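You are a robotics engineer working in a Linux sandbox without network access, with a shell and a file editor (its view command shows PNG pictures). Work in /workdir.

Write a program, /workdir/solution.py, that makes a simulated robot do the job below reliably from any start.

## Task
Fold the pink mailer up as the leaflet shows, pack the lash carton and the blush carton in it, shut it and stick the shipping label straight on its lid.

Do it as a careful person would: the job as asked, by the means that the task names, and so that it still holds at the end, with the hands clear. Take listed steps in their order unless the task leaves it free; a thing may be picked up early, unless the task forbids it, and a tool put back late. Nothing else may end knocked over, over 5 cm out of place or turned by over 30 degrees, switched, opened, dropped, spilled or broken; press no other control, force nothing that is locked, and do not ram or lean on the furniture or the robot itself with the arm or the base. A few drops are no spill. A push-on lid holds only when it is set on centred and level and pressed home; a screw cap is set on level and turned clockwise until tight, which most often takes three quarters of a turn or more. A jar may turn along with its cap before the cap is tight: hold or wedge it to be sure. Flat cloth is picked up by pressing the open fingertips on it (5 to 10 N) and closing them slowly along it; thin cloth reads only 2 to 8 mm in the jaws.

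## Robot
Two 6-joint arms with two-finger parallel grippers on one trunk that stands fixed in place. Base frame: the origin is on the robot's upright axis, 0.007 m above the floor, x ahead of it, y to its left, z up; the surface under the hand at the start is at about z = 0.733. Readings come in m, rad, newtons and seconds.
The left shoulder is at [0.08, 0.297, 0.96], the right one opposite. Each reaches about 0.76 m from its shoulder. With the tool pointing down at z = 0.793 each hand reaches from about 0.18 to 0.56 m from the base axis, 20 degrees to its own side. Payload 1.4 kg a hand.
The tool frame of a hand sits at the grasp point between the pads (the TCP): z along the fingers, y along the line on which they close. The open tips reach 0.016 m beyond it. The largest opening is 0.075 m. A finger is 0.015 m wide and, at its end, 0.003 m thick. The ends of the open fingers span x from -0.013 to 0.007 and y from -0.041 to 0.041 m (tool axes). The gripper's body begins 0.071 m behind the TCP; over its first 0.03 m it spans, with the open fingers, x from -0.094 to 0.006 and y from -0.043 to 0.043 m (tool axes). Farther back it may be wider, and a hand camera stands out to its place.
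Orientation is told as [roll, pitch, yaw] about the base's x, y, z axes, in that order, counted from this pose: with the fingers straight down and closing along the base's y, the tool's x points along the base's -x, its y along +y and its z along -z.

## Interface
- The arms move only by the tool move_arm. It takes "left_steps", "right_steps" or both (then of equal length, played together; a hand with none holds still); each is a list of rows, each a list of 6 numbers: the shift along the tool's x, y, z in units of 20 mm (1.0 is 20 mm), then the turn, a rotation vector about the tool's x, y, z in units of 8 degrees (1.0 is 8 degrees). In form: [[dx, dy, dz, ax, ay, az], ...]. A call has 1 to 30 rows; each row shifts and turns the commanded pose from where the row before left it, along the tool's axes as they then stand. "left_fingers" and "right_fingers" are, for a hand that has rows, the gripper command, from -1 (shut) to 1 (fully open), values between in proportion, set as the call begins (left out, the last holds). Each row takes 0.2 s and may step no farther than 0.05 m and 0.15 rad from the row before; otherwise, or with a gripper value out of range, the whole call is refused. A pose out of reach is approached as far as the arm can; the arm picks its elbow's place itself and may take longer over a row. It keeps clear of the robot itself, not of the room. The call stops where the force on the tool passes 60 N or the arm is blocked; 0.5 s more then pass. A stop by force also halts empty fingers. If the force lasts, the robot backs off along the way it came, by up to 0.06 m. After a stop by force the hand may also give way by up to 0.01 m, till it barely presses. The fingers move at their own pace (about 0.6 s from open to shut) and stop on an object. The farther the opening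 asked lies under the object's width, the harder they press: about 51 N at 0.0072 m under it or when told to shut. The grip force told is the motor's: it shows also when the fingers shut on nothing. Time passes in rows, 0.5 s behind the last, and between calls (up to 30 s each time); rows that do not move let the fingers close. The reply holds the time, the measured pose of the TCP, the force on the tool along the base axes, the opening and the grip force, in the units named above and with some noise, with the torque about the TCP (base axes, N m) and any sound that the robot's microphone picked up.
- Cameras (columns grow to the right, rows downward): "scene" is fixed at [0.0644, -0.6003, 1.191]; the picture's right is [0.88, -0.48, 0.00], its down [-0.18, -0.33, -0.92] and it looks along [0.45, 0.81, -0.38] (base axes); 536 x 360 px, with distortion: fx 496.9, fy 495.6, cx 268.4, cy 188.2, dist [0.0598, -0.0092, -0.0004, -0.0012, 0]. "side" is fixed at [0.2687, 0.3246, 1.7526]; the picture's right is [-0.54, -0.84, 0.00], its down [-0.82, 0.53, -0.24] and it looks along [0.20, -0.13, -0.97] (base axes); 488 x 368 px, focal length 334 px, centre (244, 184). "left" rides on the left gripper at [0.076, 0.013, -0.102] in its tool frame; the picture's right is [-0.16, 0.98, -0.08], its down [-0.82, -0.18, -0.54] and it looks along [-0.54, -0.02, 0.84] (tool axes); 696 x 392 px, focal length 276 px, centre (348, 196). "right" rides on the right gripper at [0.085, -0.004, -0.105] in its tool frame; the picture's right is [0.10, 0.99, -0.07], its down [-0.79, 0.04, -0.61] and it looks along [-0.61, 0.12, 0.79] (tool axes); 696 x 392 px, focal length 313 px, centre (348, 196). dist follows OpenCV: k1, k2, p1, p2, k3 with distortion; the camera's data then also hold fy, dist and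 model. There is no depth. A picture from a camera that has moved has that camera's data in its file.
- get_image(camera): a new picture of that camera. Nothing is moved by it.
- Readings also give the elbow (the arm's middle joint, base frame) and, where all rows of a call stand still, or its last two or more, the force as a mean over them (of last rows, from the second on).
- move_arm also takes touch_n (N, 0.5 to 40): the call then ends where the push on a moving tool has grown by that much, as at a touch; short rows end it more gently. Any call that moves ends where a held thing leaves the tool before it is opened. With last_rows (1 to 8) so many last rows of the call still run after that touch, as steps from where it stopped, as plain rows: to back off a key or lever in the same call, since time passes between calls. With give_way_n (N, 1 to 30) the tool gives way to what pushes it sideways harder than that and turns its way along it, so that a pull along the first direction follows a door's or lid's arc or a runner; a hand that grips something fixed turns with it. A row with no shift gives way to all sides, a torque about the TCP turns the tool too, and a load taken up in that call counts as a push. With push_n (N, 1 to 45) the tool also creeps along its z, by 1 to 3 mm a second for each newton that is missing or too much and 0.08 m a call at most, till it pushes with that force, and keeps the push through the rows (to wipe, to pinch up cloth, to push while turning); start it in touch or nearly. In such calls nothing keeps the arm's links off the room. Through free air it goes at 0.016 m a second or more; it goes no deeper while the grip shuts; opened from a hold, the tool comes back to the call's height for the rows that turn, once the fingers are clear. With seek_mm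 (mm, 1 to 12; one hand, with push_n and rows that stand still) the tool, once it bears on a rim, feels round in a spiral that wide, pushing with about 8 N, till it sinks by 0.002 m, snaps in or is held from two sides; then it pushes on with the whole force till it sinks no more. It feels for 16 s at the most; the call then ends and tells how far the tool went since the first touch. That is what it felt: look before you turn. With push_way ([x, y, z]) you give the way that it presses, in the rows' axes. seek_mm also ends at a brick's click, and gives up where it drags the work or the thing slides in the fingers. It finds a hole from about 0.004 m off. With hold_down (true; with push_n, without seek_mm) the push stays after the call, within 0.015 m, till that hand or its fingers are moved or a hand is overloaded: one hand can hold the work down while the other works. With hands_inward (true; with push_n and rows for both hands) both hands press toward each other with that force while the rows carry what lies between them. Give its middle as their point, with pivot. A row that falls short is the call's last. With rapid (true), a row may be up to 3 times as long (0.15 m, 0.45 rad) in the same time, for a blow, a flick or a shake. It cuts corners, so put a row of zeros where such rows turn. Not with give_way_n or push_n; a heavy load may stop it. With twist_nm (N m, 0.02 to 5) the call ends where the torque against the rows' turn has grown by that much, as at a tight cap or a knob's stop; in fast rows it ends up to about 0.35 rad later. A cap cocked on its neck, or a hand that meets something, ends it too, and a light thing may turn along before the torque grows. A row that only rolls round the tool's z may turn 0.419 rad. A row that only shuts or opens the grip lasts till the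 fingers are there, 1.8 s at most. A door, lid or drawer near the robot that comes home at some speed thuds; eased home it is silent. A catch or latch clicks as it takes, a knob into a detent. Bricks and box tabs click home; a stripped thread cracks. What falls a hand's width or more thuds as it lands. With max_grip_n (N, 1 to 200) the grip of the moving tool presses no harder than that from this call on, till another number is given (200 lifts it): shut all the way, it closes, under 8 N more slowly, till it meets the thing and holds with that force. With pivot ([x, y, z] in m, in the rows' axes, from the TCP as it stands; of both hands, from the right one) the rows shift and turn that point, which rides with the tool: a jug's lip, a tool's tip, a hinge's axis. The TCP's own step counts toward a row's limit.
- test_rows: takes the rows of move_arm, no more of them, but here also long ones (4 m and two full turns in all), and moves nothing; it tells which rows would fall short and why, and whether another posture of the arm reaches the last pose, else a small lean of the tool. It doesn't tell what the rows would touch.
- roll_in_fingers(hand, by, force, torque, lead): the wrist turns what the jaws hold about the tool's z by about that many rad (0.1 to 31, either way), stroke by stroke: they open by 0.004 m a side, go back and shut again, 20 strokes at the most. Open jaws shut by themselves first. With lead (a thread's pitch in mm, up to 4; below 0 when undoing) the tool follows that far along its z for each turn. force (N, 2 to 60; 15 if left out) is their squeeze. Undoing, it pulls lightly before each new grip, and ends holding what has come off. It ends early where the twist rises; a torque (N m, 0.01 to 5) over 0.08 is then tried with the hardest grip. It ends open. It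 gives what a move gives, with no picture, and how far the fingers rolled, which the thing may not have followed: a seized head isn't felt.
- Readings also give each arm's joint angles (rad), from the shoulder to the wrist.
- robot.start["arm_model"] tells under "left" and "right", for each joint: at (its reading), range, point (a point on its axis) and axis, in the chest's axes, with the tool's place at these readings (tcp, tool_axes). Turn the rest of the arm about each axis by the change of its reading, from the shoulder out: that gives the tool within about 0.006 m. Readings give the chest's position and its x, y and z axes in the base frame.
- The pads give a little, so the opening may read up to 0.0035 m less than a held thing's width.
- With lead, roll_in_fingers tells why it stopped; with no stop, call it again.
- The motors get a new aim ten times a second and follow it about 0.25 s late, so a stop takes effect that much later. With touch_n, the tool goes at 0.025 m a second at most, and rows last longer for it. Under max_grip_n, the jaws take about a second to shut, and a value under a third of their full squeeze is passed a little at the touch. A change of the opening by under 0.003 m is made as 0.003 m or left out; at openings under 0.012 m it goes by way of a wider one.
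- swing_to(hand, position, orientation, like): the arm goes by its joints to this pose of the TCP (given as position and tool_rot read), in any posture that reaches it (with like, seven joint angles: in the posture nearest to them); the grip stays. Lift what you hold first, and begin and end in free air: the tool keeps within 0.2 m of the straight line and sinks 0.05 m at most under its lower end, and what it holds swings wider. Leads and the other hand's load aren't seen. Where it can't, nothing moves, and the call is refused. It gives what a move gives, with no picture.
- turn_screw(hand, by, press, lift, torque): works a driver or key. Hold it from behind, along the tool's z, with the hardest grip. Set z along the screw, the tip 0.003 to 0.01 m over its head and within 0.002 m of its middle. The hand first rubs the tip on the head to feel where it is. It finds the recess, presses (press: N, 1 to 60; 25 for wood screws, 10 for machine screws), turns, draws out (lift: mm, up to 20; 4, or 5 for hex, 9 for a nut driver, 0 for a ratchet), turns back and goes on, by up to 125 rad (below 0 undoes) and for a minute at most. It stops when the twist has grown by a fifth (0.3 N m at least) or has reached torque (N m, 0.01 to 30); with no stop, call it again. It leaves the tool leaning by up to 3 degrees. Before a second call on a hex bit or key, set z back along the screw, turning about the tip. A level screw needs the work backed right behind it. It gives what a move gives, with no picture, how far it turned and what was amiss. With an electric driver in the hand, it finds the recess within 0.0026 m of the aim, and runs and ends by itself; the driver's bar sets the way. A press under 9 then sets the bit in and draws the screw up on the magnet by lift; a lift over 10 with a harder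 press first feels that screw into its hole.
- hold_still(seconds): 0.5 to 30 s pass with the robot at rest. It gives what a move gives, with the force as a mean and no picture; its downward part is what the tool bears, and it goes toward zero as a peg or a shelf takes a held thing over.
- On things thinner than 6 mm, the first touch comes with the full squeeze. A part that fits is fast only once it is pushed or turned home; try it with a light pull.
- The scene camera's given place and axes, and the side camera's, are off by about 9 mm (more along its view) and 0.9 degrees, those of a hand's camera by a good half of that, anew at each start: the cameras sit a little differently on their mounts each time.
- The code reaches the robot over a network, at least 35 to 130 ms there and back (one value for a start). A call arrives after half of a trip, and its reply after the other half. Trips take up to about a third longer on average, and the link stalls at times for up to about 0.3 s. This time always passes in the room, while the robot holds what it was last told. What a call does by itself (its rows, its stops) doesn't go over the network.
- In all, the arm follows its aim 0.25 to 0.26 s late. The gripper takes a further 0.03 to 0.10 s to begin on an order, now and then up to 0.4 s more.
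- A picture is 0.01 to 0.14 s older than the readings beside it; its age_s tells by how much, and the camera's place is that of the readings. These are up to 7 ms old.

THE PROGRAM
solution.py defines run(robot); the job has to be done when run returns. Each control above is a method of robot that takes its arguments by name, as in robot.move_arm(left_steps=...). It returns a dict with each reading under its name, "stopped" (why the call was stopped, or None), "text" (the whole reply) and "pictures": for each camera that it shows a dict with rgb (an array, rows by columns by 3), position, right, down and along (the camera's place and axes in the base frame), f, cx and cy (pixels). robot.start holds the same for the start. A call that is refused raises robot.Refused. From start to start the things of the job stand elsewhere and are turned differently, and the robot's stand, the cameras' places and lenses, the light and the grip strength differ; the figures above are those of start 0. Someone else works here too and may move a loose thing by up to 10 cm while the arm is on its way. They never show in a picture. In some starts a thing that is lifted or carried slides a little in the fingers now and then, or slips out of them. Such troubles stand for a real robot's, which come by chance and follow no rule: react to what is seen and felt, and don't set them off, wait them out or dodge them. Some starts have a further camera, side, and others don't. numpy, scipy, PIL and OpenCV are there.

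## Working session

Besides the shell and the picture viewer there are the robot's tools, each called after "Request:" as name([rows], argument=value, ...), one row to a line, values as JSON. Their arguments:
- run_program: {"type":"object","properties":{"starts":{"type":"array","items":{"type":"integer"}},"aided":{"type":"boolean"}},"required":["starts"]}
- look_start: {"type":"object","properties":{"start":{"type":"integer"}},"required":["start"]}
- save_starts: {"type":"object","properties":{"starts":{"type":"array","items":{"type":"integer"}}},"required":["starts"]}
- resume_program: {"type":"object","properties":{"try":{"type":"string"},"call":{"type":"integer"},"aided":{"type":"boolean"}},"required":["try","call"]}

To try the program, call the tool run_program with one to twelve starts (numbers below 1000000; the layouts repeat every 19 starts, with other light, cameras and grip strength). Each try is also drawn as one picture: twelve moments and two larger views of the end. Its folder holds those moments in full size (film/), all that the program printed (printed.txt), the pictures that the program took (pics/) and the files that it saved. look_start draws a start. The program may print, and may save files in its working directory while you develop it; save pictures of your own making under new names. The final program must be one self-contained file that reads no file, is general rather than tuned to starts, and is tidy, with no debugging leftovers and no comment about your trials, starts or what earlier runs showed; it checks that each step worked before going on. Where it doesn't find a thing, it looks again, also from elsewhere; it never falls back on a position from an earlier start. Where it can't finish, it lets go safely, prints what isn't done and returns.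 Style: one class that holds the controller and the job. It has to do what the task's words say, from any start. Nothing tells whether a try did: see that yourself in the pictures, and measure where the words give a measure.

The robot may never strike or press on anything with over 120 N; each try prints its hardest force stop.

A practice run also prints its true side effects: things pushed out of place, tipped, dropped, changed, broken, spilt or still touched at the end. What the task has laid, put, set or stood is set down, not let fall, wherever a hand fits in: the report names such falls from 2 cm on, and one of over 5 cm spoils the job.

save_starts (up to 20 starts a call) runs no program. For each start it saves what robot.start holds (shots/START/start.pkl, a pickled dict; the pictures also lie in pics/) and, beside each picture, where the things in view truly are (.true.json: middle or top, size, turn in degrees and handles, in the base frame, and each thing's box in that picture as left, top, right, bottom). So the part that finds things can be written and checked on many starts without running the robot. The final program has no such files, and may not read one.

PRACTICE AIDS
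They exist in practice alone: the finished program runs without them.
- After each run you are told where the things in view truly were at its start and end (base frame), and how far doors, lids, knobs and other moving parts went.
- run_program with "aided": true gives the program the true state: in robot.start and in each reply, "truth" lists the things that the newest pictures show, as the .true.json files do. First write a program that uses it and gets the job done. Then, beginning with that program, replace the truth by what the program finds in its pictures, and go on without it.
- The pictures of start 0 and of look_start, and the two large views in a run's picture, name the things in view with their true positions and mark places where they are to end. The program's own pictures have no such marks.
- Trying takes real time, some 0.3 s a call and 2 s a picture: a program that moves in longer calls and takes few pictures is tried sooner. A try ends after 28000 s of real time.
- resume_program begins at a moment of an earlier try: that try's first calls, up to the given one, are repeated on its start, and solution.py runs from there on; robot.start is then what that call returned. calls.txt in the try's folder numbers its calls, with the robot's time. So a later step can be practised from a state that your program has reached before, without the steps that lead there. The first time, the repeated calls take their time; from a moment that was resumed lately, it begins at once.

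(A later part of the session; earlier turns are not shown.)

View /workdir/v/a.png

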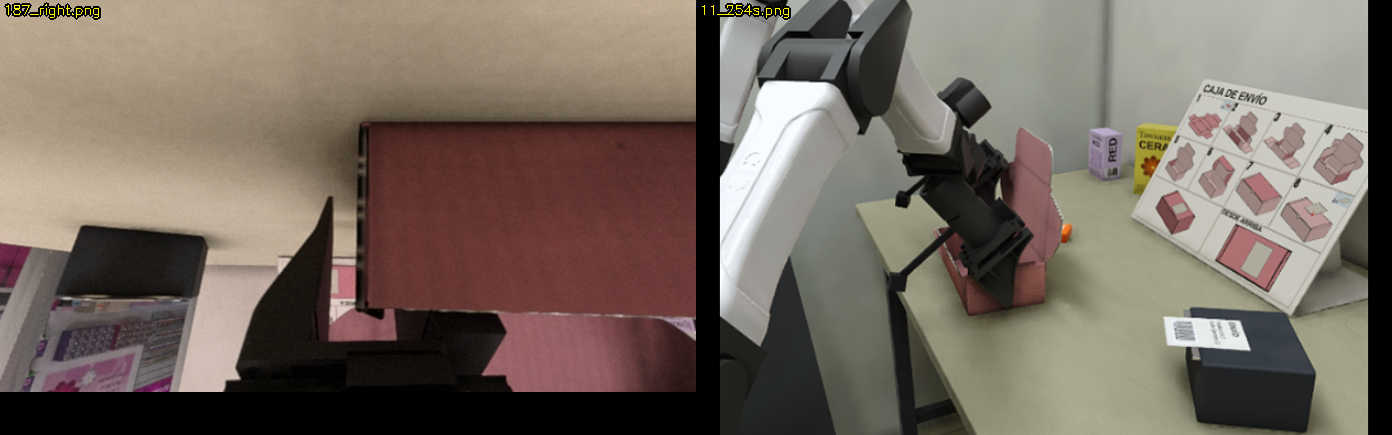

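```bash
cd /workdir
cat > dev/e15.py <<'E'
def relocate(j):
    j.look('side'); status(j,'seen'); j.box=j.gauge@true_box(j.robot.T); j.box[2,3]=j.table; j.angles=true_angles(j.robot.T)
def experiment(j,tag):
    relocate(j); h='right'
    at=lambda y,z,press=0,pitch=38: j.near(h,(-94.8,y,z),slant(pitch,90),push=(0,0,-press))
    j.move(fingers={'left':30},right=[at(8,12,11)],left=[j.shifted('left',(0,0,0))]*2+[j.shifted('left',(0,-30,50))]); status(j,'L off',h)
    j.hold_front_wall('left'); relocate(j)
    j.move(fingers={h:13},**{h:[at(10,14,0)]*2}); status(j,'loose',h)
    for p in (8,16,28):
        j.move(**{h:[at(12,12,p)]*2}); status(j,p,h)
    j.grip(h); status(j,'grip',h)
    j.move(fingers={h:30},**{h:[at(12,12,25)]*2}); status(j,'open',h)
    j.move(**{h:[at(12,30),at(0,100)]}); status(j,'up',h)
    j.move(**{h:[j.near(h,(-60,0,70),slant(5,180),slant(90,-50))]}); j.look('right'); status(j,'')
    j.move(fingers={'left':30},left=[j.shifted('left',(0,0,0))]*2+[j.shifted('left',(-20,0,50))]); status(j,'L off',h); j.look('right'); relocate(j); keep(j,'rside')
E
./build.sh dev/e15.py; tail -6 runs/062_start9/calls.txt
```

```text
141 249.6 s move_arm
142 250.8 s move_arm
143 252.2 s move_arm
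144 253.7 s move_arm
145 253.7 s get_image
146 253.8 s get_image
```

Request:
resume_program(try="062_start9", call=142, aided=true)

```text
start 9: the program ran to its end; ended at 257 s after 3 calls; force stops 0; side effects: order box is still touched; order box right side is still touched; order box right inner is still touched; order box right roll is still touched; picture: runs/063_start9/film.png
truly, at the start (base frame, m): pink mailer middle [0.439, 0.037, 0.74], turned -90.0 degrees; lash carton middle [0.579, 0.375, 0.748], turned 176.0 degrees; pink mailer inside top [0.443, 0.037, 0.742], turned -90.0 degrees; blush carton middle [0.628, 0.262, 0.748], turned -131.0 degrees; shipping label middle [0.562, -0.211, 0.814], turned -124.0 degrees; pink mailer right front ear middle [0.353, -0.083, 0.74], turned to -0.0 degrees (shut 90.0, open 0.0); pink mailer right outer wall middle [0.44, -0.093, 0.74], turned to -0.0 degrees (shut 90.0, open 0.0); pink mailer right wall top middle [0.44, -0.128, 0.74], turned to 0.0 degrees (shut 90.0, open 0.0); pink mailer right inner wall middle [0.44, -0.162, 0.74], turned to 0.0 degrees (shut 90.0, open 0.0); pink mailer front wall middle [0.352, 0.037, 0.74], turned to 0.0 degrees (shut 90.0, open 0.0); pink mailer right back ear middle [0.526, -0.083, 0.74], turned to 0.0 degrees (shut 90.0, open 0.0); pink mailer back wall middle [0.528, 0.037, 0.74], turned to -0.0 degrees (shut 90.0, open 0.0); pink mailer left front ear middle [0.353, 0.157, 0.74], turned to -0.0 degrees (shut 90.0, open 0.0); label feeder middle [0.596, -0.234, 0.776], turned -124.0 degrees; pink mailer left outer wall middle [0.439, 0.167, 0.74], turned to -0.0 degrees (shut 90.0, open 0.0); pink mailer right lid wing middle [0.614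, -0.073, 0.74], turned to 0.0 degrees (shut 90.0, open 0.0)
truly, at the end (base frame, m): pink mailer middle [0.448, 0.156, 0.741], turned -96.0 degrees; lash carton middle [0.59, 0.374, 0.748], turned 177.0 degrees; pink mailer inside top [0.452, 0.156, 0.742], turned -96.0 degrees; blush carton middle [0.628, 0.262, 0.748], turned -131.0 degrees; shipping label middle [0.562, -0.211, 0.814], turned -124.0 degrees; pink mailer right outer wall middle [0.438, 0.058, 0.772], turned to 89.9 degrees (shut 90.0, open 0.0); pink mailer right inner wall middle [0.439, 0.065, 0.775], turned to 108.9 degrees (shut 90.0, open 0.0); pink mailer right front ear middle [0.403, 0.065, 0.774], turned to 89.5 degrees (shut 90.0, open 0.0); pink mailer right wall top middle [0.438, 0.062, 0.805], turned to 71.2 degrees (shut 90.0, open 0.0); pink mailer right back ear middle [0.473, 0.058, 0.773], turned to 89.5 degrees (shut 90.0, open 0.0); pink mailer left front ear middle [0.422, 0.256, 0.774], turned to 86.2 degrees (shut 90.0, open 0.0); pink mailer front wall middle [0.388, 0.162, 0.771], turned to 82.7 degrees (shut 90.0, open 0.0); pink mailer left back ear middle [0.494, 0.255, 0.773], turned to 70.5 degrees (shut 90.0, open 0.0); pink mailer left outer wall middle [0.461, 0.285, 0.741], turned to 0.4 degrees (shut 90.0, open 0.0); pink mailer back wall middle [0.507, 0.15, 0.772], turned to 84.1 degrees (shut 90.0, open 0.0); pink mailer right lid wing middle [0.506, 0.039, 0.858], turned to 1.1 degrees (shut 90.0, open 0.0)
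truly, parts that move: pink mailer right front ear turns from 90 (shut) to 0 (open) degrees: -0 at the start, -0 to 89.9 on the way, 89.5 at the end; pink mailer right outer wall turns from 90 (shut) to 0 (open) degrees: -0 at the start, -0 to 90.3 on the way, 89.9 at the end; pink mailer right wall top turns from 90 (shut) to 0 (open) degrees: 0 at the start, 0 to 71.8 on the way, 71.2 at the end; pink mailer right inner wall turns from 90 (shut) to 0 (open) degrees: 0 at the start, 0 to 112.3 on the way, 108.9 at the end; pink mailer front wall turns from 90 (shut) to 0 (open) degrees: 0 at the start, 0 to 82.8 on the way, 82.7 at the end; pink mailer right back ear turns from 90 (shut) to 0 (open) degrees: 0 at the start, 0 to 89.9 on the way, 89.5 at the end; pink mailer back wall turns from 90 (shut) to 0 (open) degrees: -0 at the start, -0 to 84.1 on the way, 84.1 at the end; pink mailer left front ear turns from 90 (shut) to 0 (open) degrees: -0 at the start, -0 to 86.3 on the way, 86.2 at the end
```

```bash
cd /workdir && ./last.sh; python3 mont.py v/a.png 2 696 runs/063_start9/pics/*right.png
```

```text
## runs/063_start9
resumed /workdir/runs/062_start9/state_139_pressed.pkl
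[140 250.8] seen box[6 6 0] 3 fw=83 lbe=72 lfe=86 llw=6 rbe=90 rfe=90 riw=108 row=90 rwt=72
[141 252.7] L off r[89 -4 12] F[-1 -3 13] w8.5 box[-1 -1 1] 2 bw=84 fw=83 lbe=70 lfe=86 llw=5 rbe=90 rfe=90 riw=109 row=90 rwt=71
   ! 142 256.5 ['left hand out of reach, approached as far as the arm can: row 15 (row 15: the arm would meet the other arm; short by 0.023 m and 0.0 rad)']
send:404 <move:384 <hold_front_wall:744 <experiment:866 RuntimeError('a move fell short (out of reach)')
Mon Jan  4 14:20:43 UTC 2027[ WARN:0@0.008] global loadsave.cpp:275 findDecoder imread_('runs/063_start9/pics/*right.png'): can't open/read file: check file path/integrity
Traceback (most recent call last):
  File "/workdir/mont.py", line 17, in <module>
    if __name__=='__main__': mont(sys.argv[1],int(sys.argv[2]),int(sys.argv[3]),sys.argv[4:])
                             ~~~~^^^^^^^^^^^^^^^^^^^^^^^^^^^^^^^^^^^^^^^^^^^^^^^^^^^^^^^^^^^^
  File "/workdir/mont.py", line 7, in mont
    s=w/im.shape[1]; im=cv2.resize(im,None,fx=s,fy=s,interpolation=cv2.INTER_AREA if s<1 else cv2.INTER_CUBIC)
        ^^^^^^^^
AttributeError: 'NoneType' object has no attribute 'shape'
```

View /workdir/v/a.png

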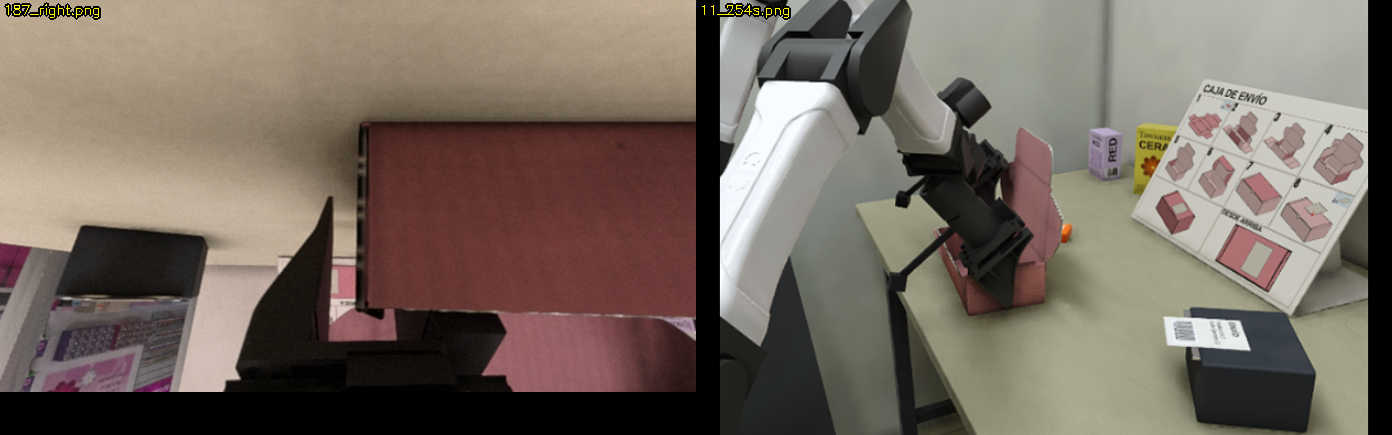

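```bash
cd /workdir && sed -i "s/j.hold_front_wall('left')/j.hold_front_wall('left',-22,42)/; s/right=\[at(8,12,11)\]/right=[at(8,16,0)]/; s/j.shifted('left',(0,-30,50))/j.shifted('left',(-10,-30,50))/" dev/e15.py && ./build.sh dev/e15.py
```

```text
(no output)
```

Request:
resume_program(try="062_start9", call=142, aided=true)

```text
start 9: the program ran to its end; ended at 269 s after 13 calls; force stops 0; side effects: order box front is still touched; picture: runs/064_start9/film.png
truly, at the start (base frame, m): pink mailer middle [0.439, 0.037, 0.74], turned -90.0 degrees; lash carton middle [0.579, 0.375, 0.748], turned 176.0 degrees; pink mailer inside top [0.443, 0.037, 0.742], turned -90.0 degrees; blush carton middle [0.628, 0.262, 0.748], turned -131.0 degrees; shipping label middle [0.562, -0.211, 0.814], turned -124.0 degrees; pink mailer right front ear middle [0.353, -0.083, 0.74], turned to -0.0 degrees (shut 90.0, open 0.0); pink mailer right outer wall middle [0.44, -0.093, 0.74], turned to -0.0 degrees (shut 90.0, open 0.0); pink mailer right wall top middle [0.44, -0.128, 0.74], turned to 0.0 degrees (shut 90.0, open 0.0); pink mailer right inner wall middle [0.44, -0.162, 0.74], turned to 0.0 degrees (shut 90.0, open 0.0); pink mailer front wall middle [0.352, 0.037, 0.74], turned to 0.0 degrees (shut 90.0, open 0.0); pink mailer right back ear middle [0.526, -0.083, 0.74], turned to 0.0 degrees (shut 90.0, open 0.0); pink mailer back wall middle [0.528, 0.037, 0.74], turned to -0.0 degrees (shut 90.0, open 0.0); pink mailer left front ear middle [0.353, 0.157, 0.74], turned to -0.0 degrees (shut 90.0, open 0.0); label feeder middle [0.596, -0.234, 0.776], turned -124.0 degrees; pink mailer left outer wall middle [0.439, 0.167,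 0.74], turned to -0.0 degrees (shut 90.0, open 0.0); pink mailer right lid wing middle [0.614, -0.073, 0.74], turned to 0.0 degrees (shut 90.0, open 0.0)
truly, at the end (base frame, m): pink mailer middle [0.459, 0.152, 0.741], turned -97.0 degrees; lash carton middle [0.59, 0.374, 0.748], turned 177.0 degrees; blush carton middle [0.628, 0.262, 0.748], turned -131.0 degrees; shipping label middle [0.562, -0.211, 0.814], turned -124.0 degrees; pink mailer right wall top middle [0.448, 0.057, 0.805], turned to 71.6 degrees (shut 90.0, open 0.0); pink mailer front wall middle [0.403, 0.158, 0.772], turned to 90.9 degrees (shut 90.0, open 0.0); pink mailer left front ear middle [0.44, 0.251, 0.77], turned to 86.2 degrees (shut 90.0, open 0.0); pink mailer right inner wall middle [0.448, 0.061, 0.775], turned to 107.4 degrees (shut 90.0, open 0.0); pink mailer right outer wall middle [0.447, 0.054, 0.772], turned to 89.8 degrees (shut 90.0, open 0.0); pink mailer right front ear middle [0.417, 0.061, 0.77], turned to 89.5 degrees (shut 90.0, open 0.0); pink mailer right back ear middle [0.483, 0.053, 0.774], turned to 89.5 degrees (shut 90.0, open 0.0); pink mailer right lid wing middle [0.518, 0.034, 0.858], turned to 1.1 degrees (shut 90.0, open 0.0); pink mailer left back ear middle [0.508, 0.25, 0.773], turned to 70.5 degrees (shut 90.0, open 0.0); pink mailer left outer wall middle [0.474, 0.281, 0.741], turned to 0.4 degrees (shut 90.0, open 0.0); pink mailer back wall middle [0.519, 0.145, 0.772], turned to 82.6 degrees (shut 90.0, open 0.0); pink mailer lid middle [0.531, 0.143, 0.857], turned to -1.0 degrees (shut 90.0, open 0.0)
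truly, parts that move: pink mailer right front ear turns from 90 (shut) to 0 (open) degrees: -0 at the start, -0 to 89.9 on the way, 89.5 at the end; pink mailer right outer wall turns from 90 (shut) to 0 (open) degrees: -0 at the start, -0 to 90.3 on the way, 89.8 at the end; pink mailer right wall top turns from 90 (shut) to 0 (open) degrees: 0 at the start, 0 to 71.8 on the way, 71.6 at the end; pink mailer right inner wall turns from 90 (shut) to 0 (open) degrees: 0 at the start, 0 to 110.6 on the way, 107.4 at the end; pink mailer front wall turns from 90 (shut) to 0 (open) degrees: 0 at the start, 0 to 91.2 on the way, 90.9 at the end; pink mailer right back ear turns from 90 (shut) to 0 (open) degrees: 0 at the start, 0 to 89.9 on the way, 89.5 at the end; pink mailer back wall turns from 90 (shut) to 0 (open) degrees: -0 at the start, -0 to 84.7 on the way, 82.6 at the end; pink mailer left front ear turns from 90 (shut) to 0 (open) degrees: -0 at the start, -0 to 86.2 on the way, 86.2 at the end
```

```bash
cd /workdir && ./last.sh; python3 mont.py v/a.png 2 696 runs/064_start9/pics/*right.png
```

```text
## runs/064_start9
resumed /workdir/runs/062_start9/state_139_pressed.pkl
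[140 250.8] seen box[6 6 0] 3 fw=83 lbe=72 lfe=86 llw=6 rbe=90 rfe=90 riw=108 row=90 rwt=72
[141 253.1] L off r[94 9 12] F[-1 0 -1] w8.5 box[ 3 11 2] 1 tilt1 bw=85 fw=83 lbe=70 lfe=86 llw=5 rbe=90 rfe=90 riw=109 row=90 rwt=71
[143 258.3] pinch l[-23 -53 33] F[0 1 0] w2.2 box[ 2 10 1] 1 tilt1 bw=85 fw=83 lbe=70 lfe=86 rbe=90 rfe=90 riw=109 row=90 rwt=71
[144 259.7] hold l[-24 -47 34] F[-1 -1 11] w2.2 box[ 2 10 1] 1 tilt1 bw=85 fw=91 lbe=70 lfe=86 rbe=90 rfe=90 riw=109 row=90 rwt=71
[145 259.7] seen box[ 2 10 1] 1 tilt1 bw=85 fw=91 lbe=70 lfe=86 rbe=90 rfe=90 riw=109 row=90 rwt=71
[146 260.8] loose r[92 -1 12] F[ 3 -5 1] w12.7 box[0 0 0] -0 bw=82 fw=91 lbe=70 lfe=86 rbe=90 rfe=90 riw=110 row=90 rwt=68
[147 262.0] 8 r[89 -4 12] F[ 4 -6 10] w12.7 box[0 0 0] -0 bw=82 fw=91 lbe=70 lfe=86 rbe=90 rfe=90 riw=109 row=90 rwt=68
[148 263.2] 16 r[87 -5 13] F[ 1 -5 19] w12.7 box[0 0 0] -0 bw=82 fw=91 lbe=70 lfe=86 rbe=90 rfe=90 riw=108 row=90 rwt=69
[149 264.4] 28 r[87 -8 7] F[-1 -4 31] w12.6 box[0 0 0] -0 bw=82 fw=91 lbe=70 lfe=86 rbe=90 rfe=90 riw=107 row=90 rwt=70
[150 265.5] grip r[88 -7 7] F[ 3 -5 32] w8.5 box[0 0 0] -0 bw=82 fw=91 lbe=70 lfe=86 rbe=90 rfe=90 riw=111 row=90 rwt=70
[151 266.6] open r[98 -7 7] F[ 4 -5 29] w29.1 box[0 0 0] 0 bw=83 fw=91 lbe=70 lfe=86 rbe=90 rfe=90 riw=108 row=90 rwt=71
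[152 268.8] up r[97 0 93] F[ 4 -1 -1] w29.5 box[0 0 1] -0 bw=83 fw=91 lbe=70 lfe=86 rbe=90 rfe=90 riw=107 row=90 rwt=72
command:356 <move:380 <experiment:873 RuntimeError("the right hand can't reach [443.  79. 820.]")
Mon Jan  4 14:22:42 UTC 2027[ WARN:0@0.009] global loadsave.cpp:275 findDecoder imread_('runs/064_start9/pics/*right.png'): can't open/read file: check file path/integrity
Traceback (most recent call last):
  File "/workdir/mont.py", line 17, in <module>
    if __name__=='__main__': mont(sys.argv[1],int(sys.argv[2]),int(sys.argv[3]),sys.argv[4:])
                             ~~~~^^^^^^^^^^^^^^^^^^^^^^^^^^^^^^^^^^^^^^^^^^^^^^^^^^^^^^^^^^^^
  File "/workdir/mont.py", line 7, in mont
    s=w/im.shape[1]; im=cv2.resize(im,None,fx=s,fy=s,interpolation=cv2.INTER_AREA if s<1 else cv2.INTER_CUBIC)
        ^^^^^^^^
AttributeError: 'NoneType' object has no attribute 'shape'
```

```bash
cd /workdir && grep -h '   !' runs/*/out.txt | sed 's/[0-9.]\+/N/g' | cut -c1-150 | sort | uniq -c | sort -rn | head -20; python3 - <<'E'
import pickle,json
L=pickle.load(open('/workdir/runs/064_start9/log.pkl','rb'))
for t in L[-1][2]['truth']:
    if any(k in t['name'] for k in ('right inner','right wall top','right outer')) or t['name']=='pink mailer': print(json.dumps(t))
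E
```

```text
      7    ! N N ['stops so far: N, the hardest at N N']
      3    ! N N ['left hand out of reach, approached as far as the arm can: row N (row N: the arm would meet the other arm; short by N m and N rad)']
      3    ! N N ["right hand out of reach, approached as far as the arm can: row N (row N: the arm would meet the robot's body; short by N m and N rad)"]
      2    ! N N ['stops so far: N, the hardest at N N', 'stopped in row N (left hand): the force on the tool passed its limit at N N (the readings are from a
      1    ! N N ['stops so far: N, the hardest at N N', 'stopped (right hand): the force on the tool passed its limit at N N (the readings are from after the
      1    ! N N ['right hand out of reach, approached as far as the arm can: row N (row N: the arm would meet the other arm; short by N m and N rad)']
      1    ! N N ["left hand out of reach, approached as far as the arm can: row N (row N: the arm would meet the robot's body; short by N m and N rad)"]
      1    ! N N ["left hand out of reach, approached as far as the arm can: row N (row N: the arm would meet the robot's body; short by N m and N rad)", "rig
{"name": "pink mailer", "centre": [0.459, 0.152, 0.741], "size": [0.196, 0.113, 0.003], "yaw": -97.0, "tilt": 0, "foot_top_z": [0.739, 0.742]}
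{"name": "pink mailer right wall top", "centre": [0.448, 0.057, 0.805], "moves": "turns", "axis": [-0.99, 0.12, 0.0], "pivot": [0.447, 0.054, 0.804], "now": 71.6, "shut_open": [90.0, 0.0]}
{"name": "pink mailer right inner wall", "centre": [0.448, 0.061, 0.775], "handles": [[0.448, 0.061, 0.751]], "moves": "turns", "axis": [-0.99, 0.12, 0.0], "pivot": [0.448, 0.06, 0.806], "now": 107.4, "shut_open": [90.0, 0.0]}
{"name": "pink mailer right outer wall", "centre": [0.447, 0.054, 0.772], "moves": "turns", "axis": [-0.99, 0.12, 0.0], "pivot": [0.447, 0.054, 0.741], "now": 89.8, "shut_open": [90.0, 0.0]}
```

```bash
cd /workdir && cat > dev/e15.py <<'E'
def relocate(j):
    j.look('side'); status(j,'seen'); j.box=j.gauge@true_box(j.robot.T); j.box[2,3]=j.table; j.angles=true_angles(j.robot.T)
def experiment(j,tag):
    relocate(j); h='right'
    at=lambda y,z,press=0,pitch=38: j.near(h,(-94.8,y,z),slant(pitch,90),push=(0,0,-press))
    j.move(fingers={'left':30,'right':30},right=[at(8,16,0)]*2+[at(0,90)],left=[j.shifted('left',(0,0,0))]*2+[j.shifted('left',(-10,-30,50))]); status(j,'off',h); relocate(j); keep(j,'free')
    top=lambda z,press=0: j.near(h,(-92,0,z),slant(3,0),(-1,0,0),push=(0,0,-press))
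    j.move(right=[top(100)]); j.look('right')
    j.hold_front_wall('left',-45,30); relocate(j)
    j.move(right=[top(75)]); j.settle(h)
    for p in (8,20,32,44,52):
        j.move(**{h:[top(68,p)]*2}); status(j,p,h)
    j.move(**{h:[top(68),top(100)]}); status(j,'up',h)
    j.move(fingers={'left':60},left=[j.shifted('left',(0,0,0))]*2+[j.shifted('left',(-20,0,50))],right=[j.stand_by(h)]); status(j,'L off',h); relocate(j); keep(j,'rside')
    j.move(left=[j.near('left',(55,-10,72),slant(5,0),slant(90,-170))]); j.look('left')
E
./build.sh dev/e15.py; python3 - <<'E'
import sys; sys.path.insert(0,'/workdir')
from lib import *
j,V,L=replay('/workdir/runs/064_start9')
for h,p in (('right',j.near('right',(-92,0,100),slant(3,0),(-1,0,0))),('right',j.near('right',(-92,0,68),slant(3,0),(-1,0,0))),('left',j.near('left',(55,-10,72),slant(5,0),slant(90,-170)))): print(arm_joints(h,p[0]@pose(-TIP)))
E
```

```text
(array([ 0.8,  1.3, -1.3, -0. ,  0. ,  0.7]), np.float64(-0.29031068344521826))
(array([ 0.8,  1.4, -1.3, -0.1,  0. ,  0.7]), np.float64(-0.2190789781434762))
(array([-0.5,  0.8, -0.2, -0.6, -0.1, -1. ]), np.float64(0.5691634492964783))
```

```bash
cd /workdir && sed -i "s/(-92,0,z),slant(3,0),(-1,0,0)/(-89,0,z+2),slant(24,0),(-1,0,0)/" dev/e15.py && ./build.sh dev/e15.py; python3 - <<'E'
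import sys; sys.path.insert(0,'/workdir')
from lib import *
j,V,L=replay('/workdir/runs/064_start9')
for z in (102,70): print(arm_joints('right',j.near('right',(-89,0,z),slant(24,0),(-1,0,0))[0]@pose(-TIP)))
E
```

```text
(array([ 0.7,  0.9, -0.5, -0.7,  0.3,  0.7]), np.float64(0.3939785849923743))
(array([ 0.7,  0.9, -0.5, -0.8,  0.3,  0.7]), np.float64(0.47450166592355003))
```

Request:
resume_program(try="062_start9", call=142, aided=true)

```text
start 9: the program ran to its end; ended at 273 s after 18 calls; force stops 0; side effects: order box front is still touched; order box right roll is still touched; picture: runs/065_start9/film.png
truly, at the start (base frame, m): pink mailer middle [0.439, 0.037, 0.74], turned -90.0 degrees; lash carton middle [0.579, 0.375, 0.748], turned 176.0 degrees; pink mailer inside top [0.443, 0.037, 0.742], turned -90.0 degrees; blush carton middle [0.628, 0.262, 0.748], turned -131.0 degrees; shipping label middle [0.562, -0.211, 0.814], turned -124.0 degrees; pink mailer right front ear middle [0.353, -0.083, 0.74], turned to -0.0 degrees (shut 90.0, open 0.0); pink mailer right outer wall middle [0.44, -0.093, 0.74], turned to -0.0 degrees (shut 90.0, open 0.0); pink mailer right wall top middle [0.44, -0.128, 0.74], turned to 0.0 degrees (shut 90.0, open 0.0); pink mailer right inner wall middle [0.44, -0.162, 0.74], turned to 0.0 degrees (shut 90.0, open 0.0); pink mailer front wall middle [0.352, 0.037, 0.74], turned to 0.0 degrees (shut 90.0, open 0.0); pink mailer right back ear middle [0.526, -0.083, 0.74], turned to 0.0 degrees (shut 90.0, open 0.0); pink mailer back wall middle [0.528, 0.037, 0.74], turned to -0.0 degrees (shut 90.0, open 0.0); pink mailer left front ear middle [0.353, 0.157, 0.74], turned to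 -0.0 degrees (shut 90.0, open 0.0); label feeder middle [0.596, -0.234, 0.776], turned -124.0 degrees; pink mailer left outer wall middle [0.439, 0.167, 0.74], turned to -0.0 degrees (shut 90.0, open 0.0); pink mailer right lid wing middle [0.614, -0.073, 0.74], turned to 0.0 degrees (shut 90.0, open 0.0)
truly, at the end (base frame, m): pink mailer middle [0.46, 0.156, 0.74], turned -97.0 degrees; lash carton middle [0.59, 0.374, 0.748], turned 177.0 degrees; blush carton middle [0.628, 0.262, 0.748], turned -131.0 degrees; shipping label middle [0.562, -0.211, 0.814], turned -124.0 degrees; pink mailer right wall top middle [0.449, 0.062, 0.804], turned to 74.3 degrees (shut 90.0, open 0.0); pink mailer right inner wall middle [0.45, 0.066, 0.774], turned to 104.8 degrees (shut 90.0, open 0.0); pink mailer left front ear middle [0.441, 0.256, 0.77], turned to 86.2 degrees (shut 90.0, open 0.0); pink mailer right outer wall middle [0.449, 0.059, 0.772], turned to 90.3 degrees (shut 90.0, open 0.0); pink mailer front wall middle [0.405, 0.163, 0.772], turned to 91.2 degrees (shut 90.0, open 0.0); pink mailer right back ear middle [0.484, 0.058, 0.774], turned to 90.2 degrees (shut 90.0, open 0.0); pink mailer right lid wing middle [0.518, 0.038, 0.858], turned to 1.1 degrees (shut 90.0, open 0.0); pink mailer left outer wall middle [0.476, 0.285, 0.741], turned to 0.1 degrees (shut 90.0, open 0.0); pink mailer left back ear middle [0.509, 0.254, 0.773], turned to 70.4 degrees (shut 90.0, open 0.0); pink mailer back wall middle [0.52, 0.149, 0.772], turned to 82.9 degrees (shut 90.0, open 0.0); pink mailer lid middle [0.531, 0.148, 0.858], turned to -0.6 degrees (shut 90.0, open 0.0); pink mailer left wall top middle [0.48, 0.32, 0.741], turned to 1.0 degrees (shut 90.0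, open 0.0)
truly, parts that move: pink mailer right front ear turns from 90 (shut) to 0 (open) degrees: -0 at the start, -0 to 90.1 on the way, 89.8 at the end; pink mailer right outer wall turns from 90 (shut) to 0 (open) degrees: -0 at the start, -0 to 90.4 on the way, 90.3 at the end; pink mailer right wall top turns from 90 (shut) to 0 (open) degrees: 0 at the start, 0 to 74.3 on the way, 74.3 at the end; pink mailer right inner wall turns from 90 (shut) to 0 (open) degrees: 0 at the start, 0 to 108.4 on the way, 104.8 at the end; pink mailer front wall turns from 90 (shut) to 0 (open) degrees: 0 at the start, 0 to 91.2 on the way, 91.2 at the end; pink mailer right back ear turns from 90 (shut) to 0 (open) degrees: 0 at the start, 0 to 90.6 on the way, 90.2 at the end; pink mailer back wall turns from 90 (shut) to 0 (open) degrees: -0 at the start, -0 to 82.9 on the way, 82.9 at the end; pink mailer left front ear turns from 90 (shut) to 0 (open) degrees: -0 at the start, -0 to 86.2 on the way, 86.2 at the end
```

```bash
cd /workdir && ./last.sh; python3 mont.py v/a.png 2 696 runs/065_start9/pics/*right.png runs/065_start9/pics/*left.png
```

```text
## runs/065_start9
resumed /workdir/runs/062_start9/state_139_pressed.pkl
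[140 250.8] seen box[6 6 0] 3 fw=83 lbe=72 lfe=86 llw=6 rbe=90 rfe=90 riw=108 row=90 rwt=72
[141 253.3] off r[98 2 83] F[-1 0 -2] w29.8 box[-2 6 0] 1 lbe=70 lfe=86 llw=5 rbe=90 rfe=90 riw=108 row=90 rwt=71
[142 253.3] seen box[-2 6 0] 1 lbe=70 lfe=86 llw=5 rbe=90 rfe=90 riw=108 row=90 rwt=71
== state 142 free
[146 262.3] pinch l[-47 -58 29] F[ 0 -1 0] w2.2 box[-0 3 1] -0 fw=83 lbe=70 lfe=86 rbe=90 rfe=90 riw=108 row=90 rwt=71
[147 263.6] hold l[-47 -51 30] F[-0 -2 10] w2.2 box[-1 5 0] -1 fw=91 lbe=70 lfe=86 rbe=90 rfe=90 riw=108 row=90 rwt=71
[148 263.6] seen box[-1 5 0] -1 fw=91 lbe=70 lfe=86 rbe=90 rfe=90 riw=108 row=90 rwt=71
[153 268.2] 8 r[92 -2 71] F[ 4 -4 9] w29.5 box[ 0 -0 0] -0 bw=83 fw=91 lbe=70 lfe=86 rbe=90 rfe=90 riw=108 row=90 rwt=71
[154 269.4] 20 r[91 -1 73] F[ 1 -2 21] w29.5 box[ 0 -0 0] -0 bw=83 fw=91 lbe=70 lfe=86 rbe=90 rfe=90 riw=108 row=90 rwt=71
[155 270.6] 32 r[91 -4 67] F[-1 -2 33] w29.3 box[ 0 -0 0] -0 bw=83 fw=91 lbe=70 lfe=86 rbe=90 rfe=90 riw=108 row=90 rwt=71
[156 271.8] 44 r[88 -5 69] F[-1 -0 47] w29.4 box[ 0 -0 0] -0 bw=83 fw=91 lbe=70 lfe=86 rbe=91 rfe=90 riw=107 row=90 rwt=72
   ! 157 273.1 ['stops so far: 1', 'stopped in row 3 (right hand): the arm was blocked; the commanded pose is now the measured one']
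send:404 <move:384 <experiment:871 RuntimeError('a move fell short (stopped in row 3 (right hand): the arm was blocked; the commanded pose is now the measured one)')
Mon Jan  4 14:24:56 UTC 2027[ WARN:0@0.020] global loadsave.cpp:275 findDecoder imread_('runs/065_start9/pics/*left.png'): can't open/read file: check file path/integrity
Traceback (most recent call last):
  File "/workdir/mont.py", line 17, in <module>
    if __name__=='__main__': mont(sys.argv[1],int(sys.argv[2]),int(sys.argv[3]),sys.argv[4:])
                             ~~~~^^^^^^^^^^^^^^^^^^^^^^^^^^^^^^^^^^^^^^^^^^^^^^^^^^^^^^^^^^^^
  File "/workdir/mont.py", line 7, in mont
    s=w/im.shape[1]; im=cv2.resize(im,None,fx=s,fy=s,interpolation=cv2.INTER_AREA if s<1 else cv2.INTER_CUBIC)
        ^^^^^^^^
AttributeError: 'NoneType' object has no attribute 'shape'
```

```bash
cd /workdir
cat > dev/e16.py <<'E'
def steps(j):
    def a():
        j.move(speed=250,**{h:[j.stand_by(h)] for h in SIDE}); j.look('left')
        j.hold_down('right',-20,-10,slant(28,55),slant(90,-92),24); status(j,'hold','right')
        j.prise('left',j.by_edge('left',-98.2,0),131,22)
        arc=j.by_edge('left',-98.2,0)
        j.move(left=[arc(150,0,40,z=20),arc(140,0,48,z=4),arc(115,0,48,z=4),arc(110,20,48,0,1.5),arc(110,60,35,0,1.5),arc(110,30,45),arc(160,25,45)])
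    yield 'a',a
    yield 'b',lambda:j.roll_side('left')
E
./build.sh dev/e10.py dev/e16.py dev/chain.py && python3 rep.py n=9 nokeep=1 | cut -c1-200
```

```text
[3 5.0] hold r[ 22 -10 5] F[ 0 1 26] w0.0 box[-0 0 -0] -0 | R.tip>floor:26
[5 9.6] V True l[-221  0 46] F[-7 -1 -1] w0.0 box[-0 0 -0] -0 liw=9 low=11 lwt=10 | R.tip>floor:26 L.tip>table:4 L.tip>left_inner:6
[8 15.0] seen box[ 0 0 -0] -0 | R.tip>floor:27 L.tip>left_inner:7 L.pad>left_inner:1
[9 17.5] at l[-228  2  3] F[-11 -1 7] w0.0 box[ 1 0 -0] -0 | R.tip>floor:25 L.tip>left_inner:11
[10 19.4] up l[-95 -14 107] F[-2 -2 -1] w0.0 box[ 1 0 -0] -0 | R.tip>floor:25 L.tip>left_inner:9
[11 20.5] open l[-113 -14 100] F[2 2 1] w64.0 box[ 1 0 -0] -0 | R.tip>floor:25
[12 21.4] 55 l[-89 -23 81] F[-2 -1 1] w64.0 box[ 1 0 -0] -0 | R.tip>floor:25
[13 22.5] 105 l[-96 -21 48] F[-1 1 2] w58.0 box[ 1 0 -0] -0 | R.tip>floor:25
[14 23.6] 46 l[-86 -27 29] F[-3 -2 1] w46.0 box[ 1 0 -0] -0 | R.tip>floor:25
[15 25.1] soft l[-94 -17 24] F[2 1 1] w0.0 box[ 1 0 -0] -0 | R.tip>floor:25
[16 26.0] hard l[-96 -19 22] F[ 1 -0 2] w0.0 box[ 1 0 -0] -0 | R.tip>floor:25
roll_side:774 <<lambda>:893 <experiment:899 ZeroDivisionError('division by zero')
took 2 s
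```

```bash
cd /workdir && sed -i 's/131,22)/130,44)/' dev/e16.py && ./build.sh dev/e10.py dev/e16.py dev/chain.py && python3 rep.py n=9 nokeep=1 | sed 's/R.tip>floor:2.//; s/box.*-0 -0. -0//' | cut -c1-170
```

```text
[3 5.0] hold r[ 22 -10 5] F[ 0 1 26] w0.0 box[-0 0 -0] -0 | 
[5 10.2] V False l[-164 -4 84] F[-3 -5 -1] w0.0 box[-0 0 -0] -0 | R.tip>floor:30 L.tip>table:4 L.tip>left_inner:6
[8 15.4] seen  |  L.tip>left_inner:7 L.pad>left_inner:2
[9 17.9] at l[-227  2  3] F[-11 -1 7] w0.0 box[ 0 0 -0] -0 |  L.tip>left_inner:3 L.pad>left_inner:8
[10 19.8] up l[-95 -14 107] F[-2 -2 -1] w0.0 box[ 0 0 -0] -0 |  L.tip>left_inner:8 L.pad>left_inner:7
[11 20.9] open l[-113 -14 100] F[2 2 1] w64.0 box[ 0 0 -0] -0 | 
[12 21.8] 55 l[-89 -23 81] F[-2 -1 1] w64.0 box[ 0 0 -0] -0 | 
[13 22.9] 105 l[-96 -21 48] F[-1 1 2] w58.0 box[ 0 0 -0] -0 | 
[14 24.0] 46 l[-86 -27 29] F[-3 -2 1] w46.0 box[ 0 0 -0] -0 | 
[15 25.5] soft l[-94 -17 24] F[2 1 1] w0.0 box[ 0 0 -0] -0 | 
[16 26.4] hard l[-96 -19 22] F[ 1 -0 2] w0.0 box[ 0 0 -0] -0 | 
roll_side:774 <<lambda>:893 <experiment:899 ZeroDivisionError('division by zero')
took 2 s
```

```bash
cd /workdir && cat > dev/e15.py <<'E'
def relocate(j):
    j.look('side'); status(j,'seen'); j.box=j.gauge@true_box(j.robot.T); j.box[2,3]=j.table; j.angles={**j.angles,**true_angles(j.robot.T)}
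def experiment(j,tag):
    relocate(j); h='right'
    j.move(fingers={'left':70},left=[j.near('left',(-40,-10,100),slant(25,40),slant(90,-130))],right=[j.stand_by(h)])
    j.move(left=[j.near('left',(60,0,72),slant(10,0),slant(90,-175))]); j.look('left')
    def on_ear(wall, ear, back=0, pull=0, press=0):
        along = unit([0.93, -1, 0])
        tip, _ = j.near('left', (-95 - 27, 56.5 + 42, CARD / 2) - back * along, along, (-1, 0, 0), on=folded({"back": wall, "left back ear": ear})["left back ear"])
        return tip, j.box[:3, :3] @ [0, -pull, -press]
    j.move(fingers={'left':44},left=[on_ear(83,80,90),on_ear(83,72,45),on_ear(83,72)]); j.grip('left')
    j.move(left=[on_ear(89,76,0,2,3)]*2); status(j,'ear','left'); relocate(j)
    def p(up,out=0,press=0,y=0):
        t,_=j.on_front_wall(h,87,up,0,-52,42); return t,j.box[:3,:3]@[out,y,-press]
    lift=lambda z:(pose((0,0,z))@p(0)[0],np.zeros(3))
    j.move(fingers={h:30},right=[lift(60),lift(14)]); j.settle(h); status(j,'at',h)
    j.move(fingers={h:7},right=[lift(14)]*2)
    for f in (6,15,25,35,42):
        t=lift(6)[0],p(0,f*.35,f,4)[1]
        j.move(right=[t]*2,left=[(j.goal['left'][0],j.box[:3,:3]@[-f*.1,-4,-4])]); status(j,f,h)
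    j.move(fingers={h:30,'left':30},right=[lift(8)]*2+[lift(60)],left=[j.shifted('left',(0,0,0))]*2+[j.shifted('left',(0,-30,50))]); relocate(j)
E
./build.sh dev/e15.py; grep -n "^14[4-6]" runs/065_start9/calls.txt
```

```text
144:144 253.3 s move_arm
145:145 253.6 s get_image
146:146 257.0 s move_arm
```

Request:
resume_program(try="065_start9", call=144, aided=true)

```text
start 9: the program ran to its end; ended at 274 s after 15 calls; force stops 0; side effects: order box front is still touched; order box left back ear is still touched; order box right roll is still touched; picture: runs/066_start9/film.png
truly, at the start (base frame, m): pink mailer middle [0.439, 0.037, 0.74], turned -90.0 degrees; lash carton middle [0.579, 0.375, 0.748], turned 176.0 degrees; pink mailer inside top [0.443, 0.037, 0.742], turned -90.0 degrees; blush carton middle [0.628, 0.262, 0.748], turned -131.0 degrees; shipping label middle [0.562, -0.211, 0.814], turned -124.0 degrees; pink mailer right front ear middle [0.353, -0.083, 0.74], turned to -0.0 degrees (shut 90.0, open 0.0); pink mailer right outer wall middle [0.44, -0.093, 0.74], turned to -0.0 degrees (shut 90.0, open 0.0); pink mailer right wall top middle [0.44, -0.128, 0.74], turned to 0.0 degrees (shut 90.0, open 0.0); pink mailer right inner wall middle [0.44, -0.162, 0.74], turned to 0.0 degrees (shut 90.0, open 0.0); pink mailer front wall middle [0.352, 0.037, 0.74], turned to 0.0 degrees (shut 90.0, open 0.0); pink mailer right back ear middle [0.526, -0.083, 0.74], turned to 0.0 degrees (shut 90.0, open 0.0); pink mailer back wall middle [0.528, 0.037, 0.74], turned to -0.0 degrees (shut 90.0, open 0.0); pink mailer left front ear middle [0.353, 0.157, 0.74], turned to -0.0 degrees (shut 90.0, open 0.0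); label feeder middle [0.596, -0.234, 0.776], turned -124.0 degrees; pink mailer left outer wall middle [0.439, 0.167, 0.74], turned to -0.0 degrees (shut 90.0, open 0.0); pink mailer right lid wing middle [0.614, -0.073, 0.74], turned to 0.0 degrees (shut 90.0, open 0.0)
truly, at the end (base frame, m): pink mailer middle [0.475, 0.15, 0.742], turned -93.0 degrees; lash carton middle [0.592, 0.374, 0.748], turned 177.0 degrees; pink mailer inside top [0.479, 0.15, 0.743], turned -93.0 degrees; blush carton middle [0.628, 0.262, 0.748], turned -131.0 degrees; shipping label middle [0.562, -0.211, 0.814], turned -124.0 degrees; pink mailer left back ear middle [0.512, 0.251, 0.773], turned to 71.5 degrees (shut 90.0, open 0.0); pink mailer right front ear middle [0.436, 0.057, 0.772], turned to 89.5 degrees (shut 90.0, open 0.0); pink mailer front wall middle [0.416, 0.153, 0.772], turned to 87.1 degrees (shut 90.0, open 0.0); pink mailer left outer wall middle [0.481, 0.28, 0.742], turned to 0.1 degrees (shut 90.0, open 0.0); pink mailer right inner wall middle [0.469, 0.058, 0.773], turned to 85.2 degrees (shut 90.0, open 0.0); pink mailer right outer wall middle [0.469, 0.051, 0.773], turned to 89.6 degrees (shut 90.0, open 0.0); pink mailer left lid wing middle [0.534, 0.257, 0.861], turned to 4.9 degrees (shut 90.0, open 0.0); pink mailer right wall top middle [0.469, 0.055, 0.804], turned to 95.0 degrees (shut 90.0, open 0.0); pink mailer left wall top middle [0.483, 0.314, 0.742], turned to 1.0 degrees (shut 90.0, open 0.0); pink mailer right back ear middle [0.501, 0.053, 0.773], turned to 89.5 degrees (shut 90.0, open 0.0); pink mailer left inner wall middle [0.485, 0.349, 0.743], turned to 1.1 degrees (shut 90.0, open 0.0)
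truly, parts that move: pink mailer right front ear turns from 90 (shut) to 0 (open) degrees: -0 at the start, -0 to 89.9 on the way, 89.5 at the end; pink mailer right outer wall turns from 90 (shut) to 0 (open) degrees: -0 at the start, -0 to 90.3 on the way, 89.6 at the end; pink mailer right wall top turns from 90 (shut) to 0 (open) degrees: 0 at the start, 0 to 95 on the way, 95 at the end; pink mailer right inner wall turns from 90 (shut) to 0 (open) degrees: 0 at the start, 0 to 108.4 on the way, 85.2 at the end; pink mailer front wall turns from 90 (shut) to 0 (open) degrees: 0 at the start, 0 to 87.1 on the way, 87.1 at the end; pink mailer right back ear turns from 90 (shut) to 0 (open) degrees: 0 at the start, 0 to 89.9 on the way, 89.5 at the end; pink mailer back wall turns from 90 (shut) to 0 (open) degrees: -0 at the start, -0 to 88.9 on the way, 88.9 at the end; pink mailer left front ear turns from 90 (shut) to 0 (open) degrees: -0 at the start, -0 to 86.2 on the way, 86.1 at the end
```

```bash
cd /workdir && ./last.sh; python3 mont.py v/a.png 1 1100 runs/066_start9/pics/*left.png
```

```text
## runs/066_start9
resumed /workdir/runs/065_start9/state_142_free.pkl
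[143 253.3] seen box[0 0 0] -0 lbe=70 lfe=86 llw=5 rbe=90 rfe=90 riw=108 row=90 rwt=71
[149 263.6] ear l[-105 35 47] F[0 3 2] w2.0 box[-3 9 1] -1 bw=89 fw=83 lfe=86 llw=5 rfe=90 riw=108 row=90 rwt=71
[150 263.6] seen box[-3 9 1] -1 bw=89 fw=83 lfe=86 llw=5 row=90 rwt=71
[152 267.4] at r[ 52 -57 41] F[0 0 1] w29.8 box[-0 -0 1] 0 fw=83 lfe=86 llw=5 rbe=90 rfe=90 riw=108 row=90 rwt=71
[154 270.3] 6 r[ 58 -45 32] F[-1 -2 5] w6.4 box[ 6 11 0] 6 fw=85 lfe=86 llw=5 rbe=90 rfe=90 riw=102 row=90 rwt=77
   ! 155 271.4 ['heard: click, click']
[155 271.4] 15 r[ 54 -45 32] F[-2 -3 15] w6.7 box[ 6 11 0] 6 fw=86 lfe=86 llw=5 rbe=90 rfe=90 riw=98 row=90 rwt=81
[156 272.6] 25 r[ 53 -48 25] F[ -3 -10 28] w7.1 box[ 7 11 0] 6 fw=86 lfe=86 llw=5 rbe=90 rfe=89 riw=89 row=90 rwt=90
   ! 157 274.4 ['stops so far: 1', 'stopped in row 3 (right hand): the arm was blocked; the commanded pose is now the measured one']
send:404 <move:384 <experiment:879 RuntimeError('a move fell short (stopped in row 3 (right hand): the arm was blocked; the commanded pose is now the measured one)')
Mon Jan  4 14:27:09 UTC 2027
```

View /workdir/v/a.png

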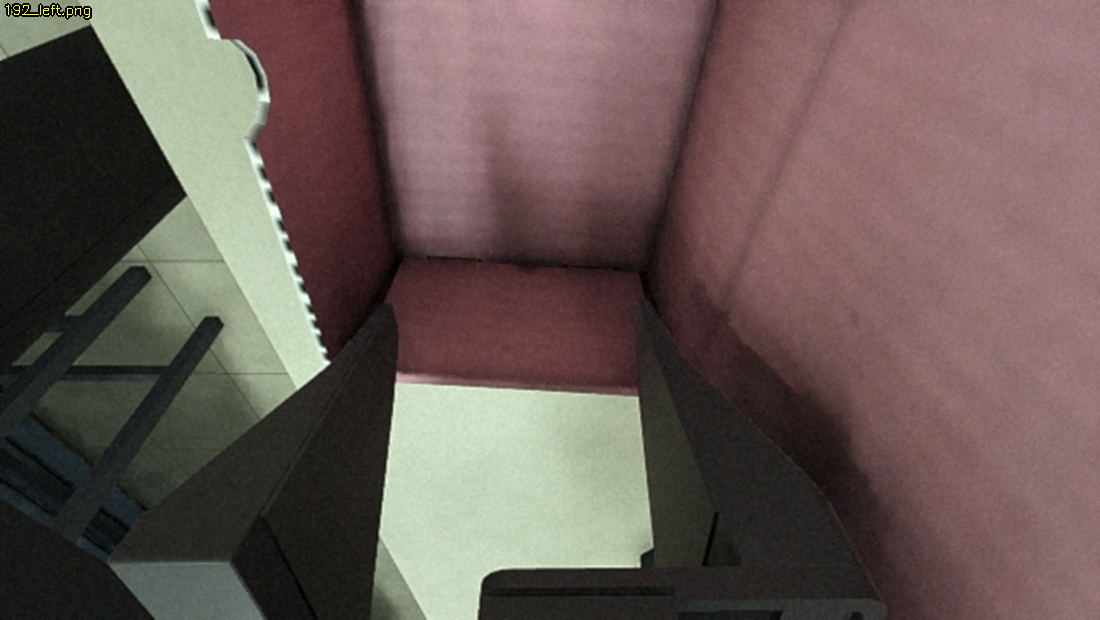

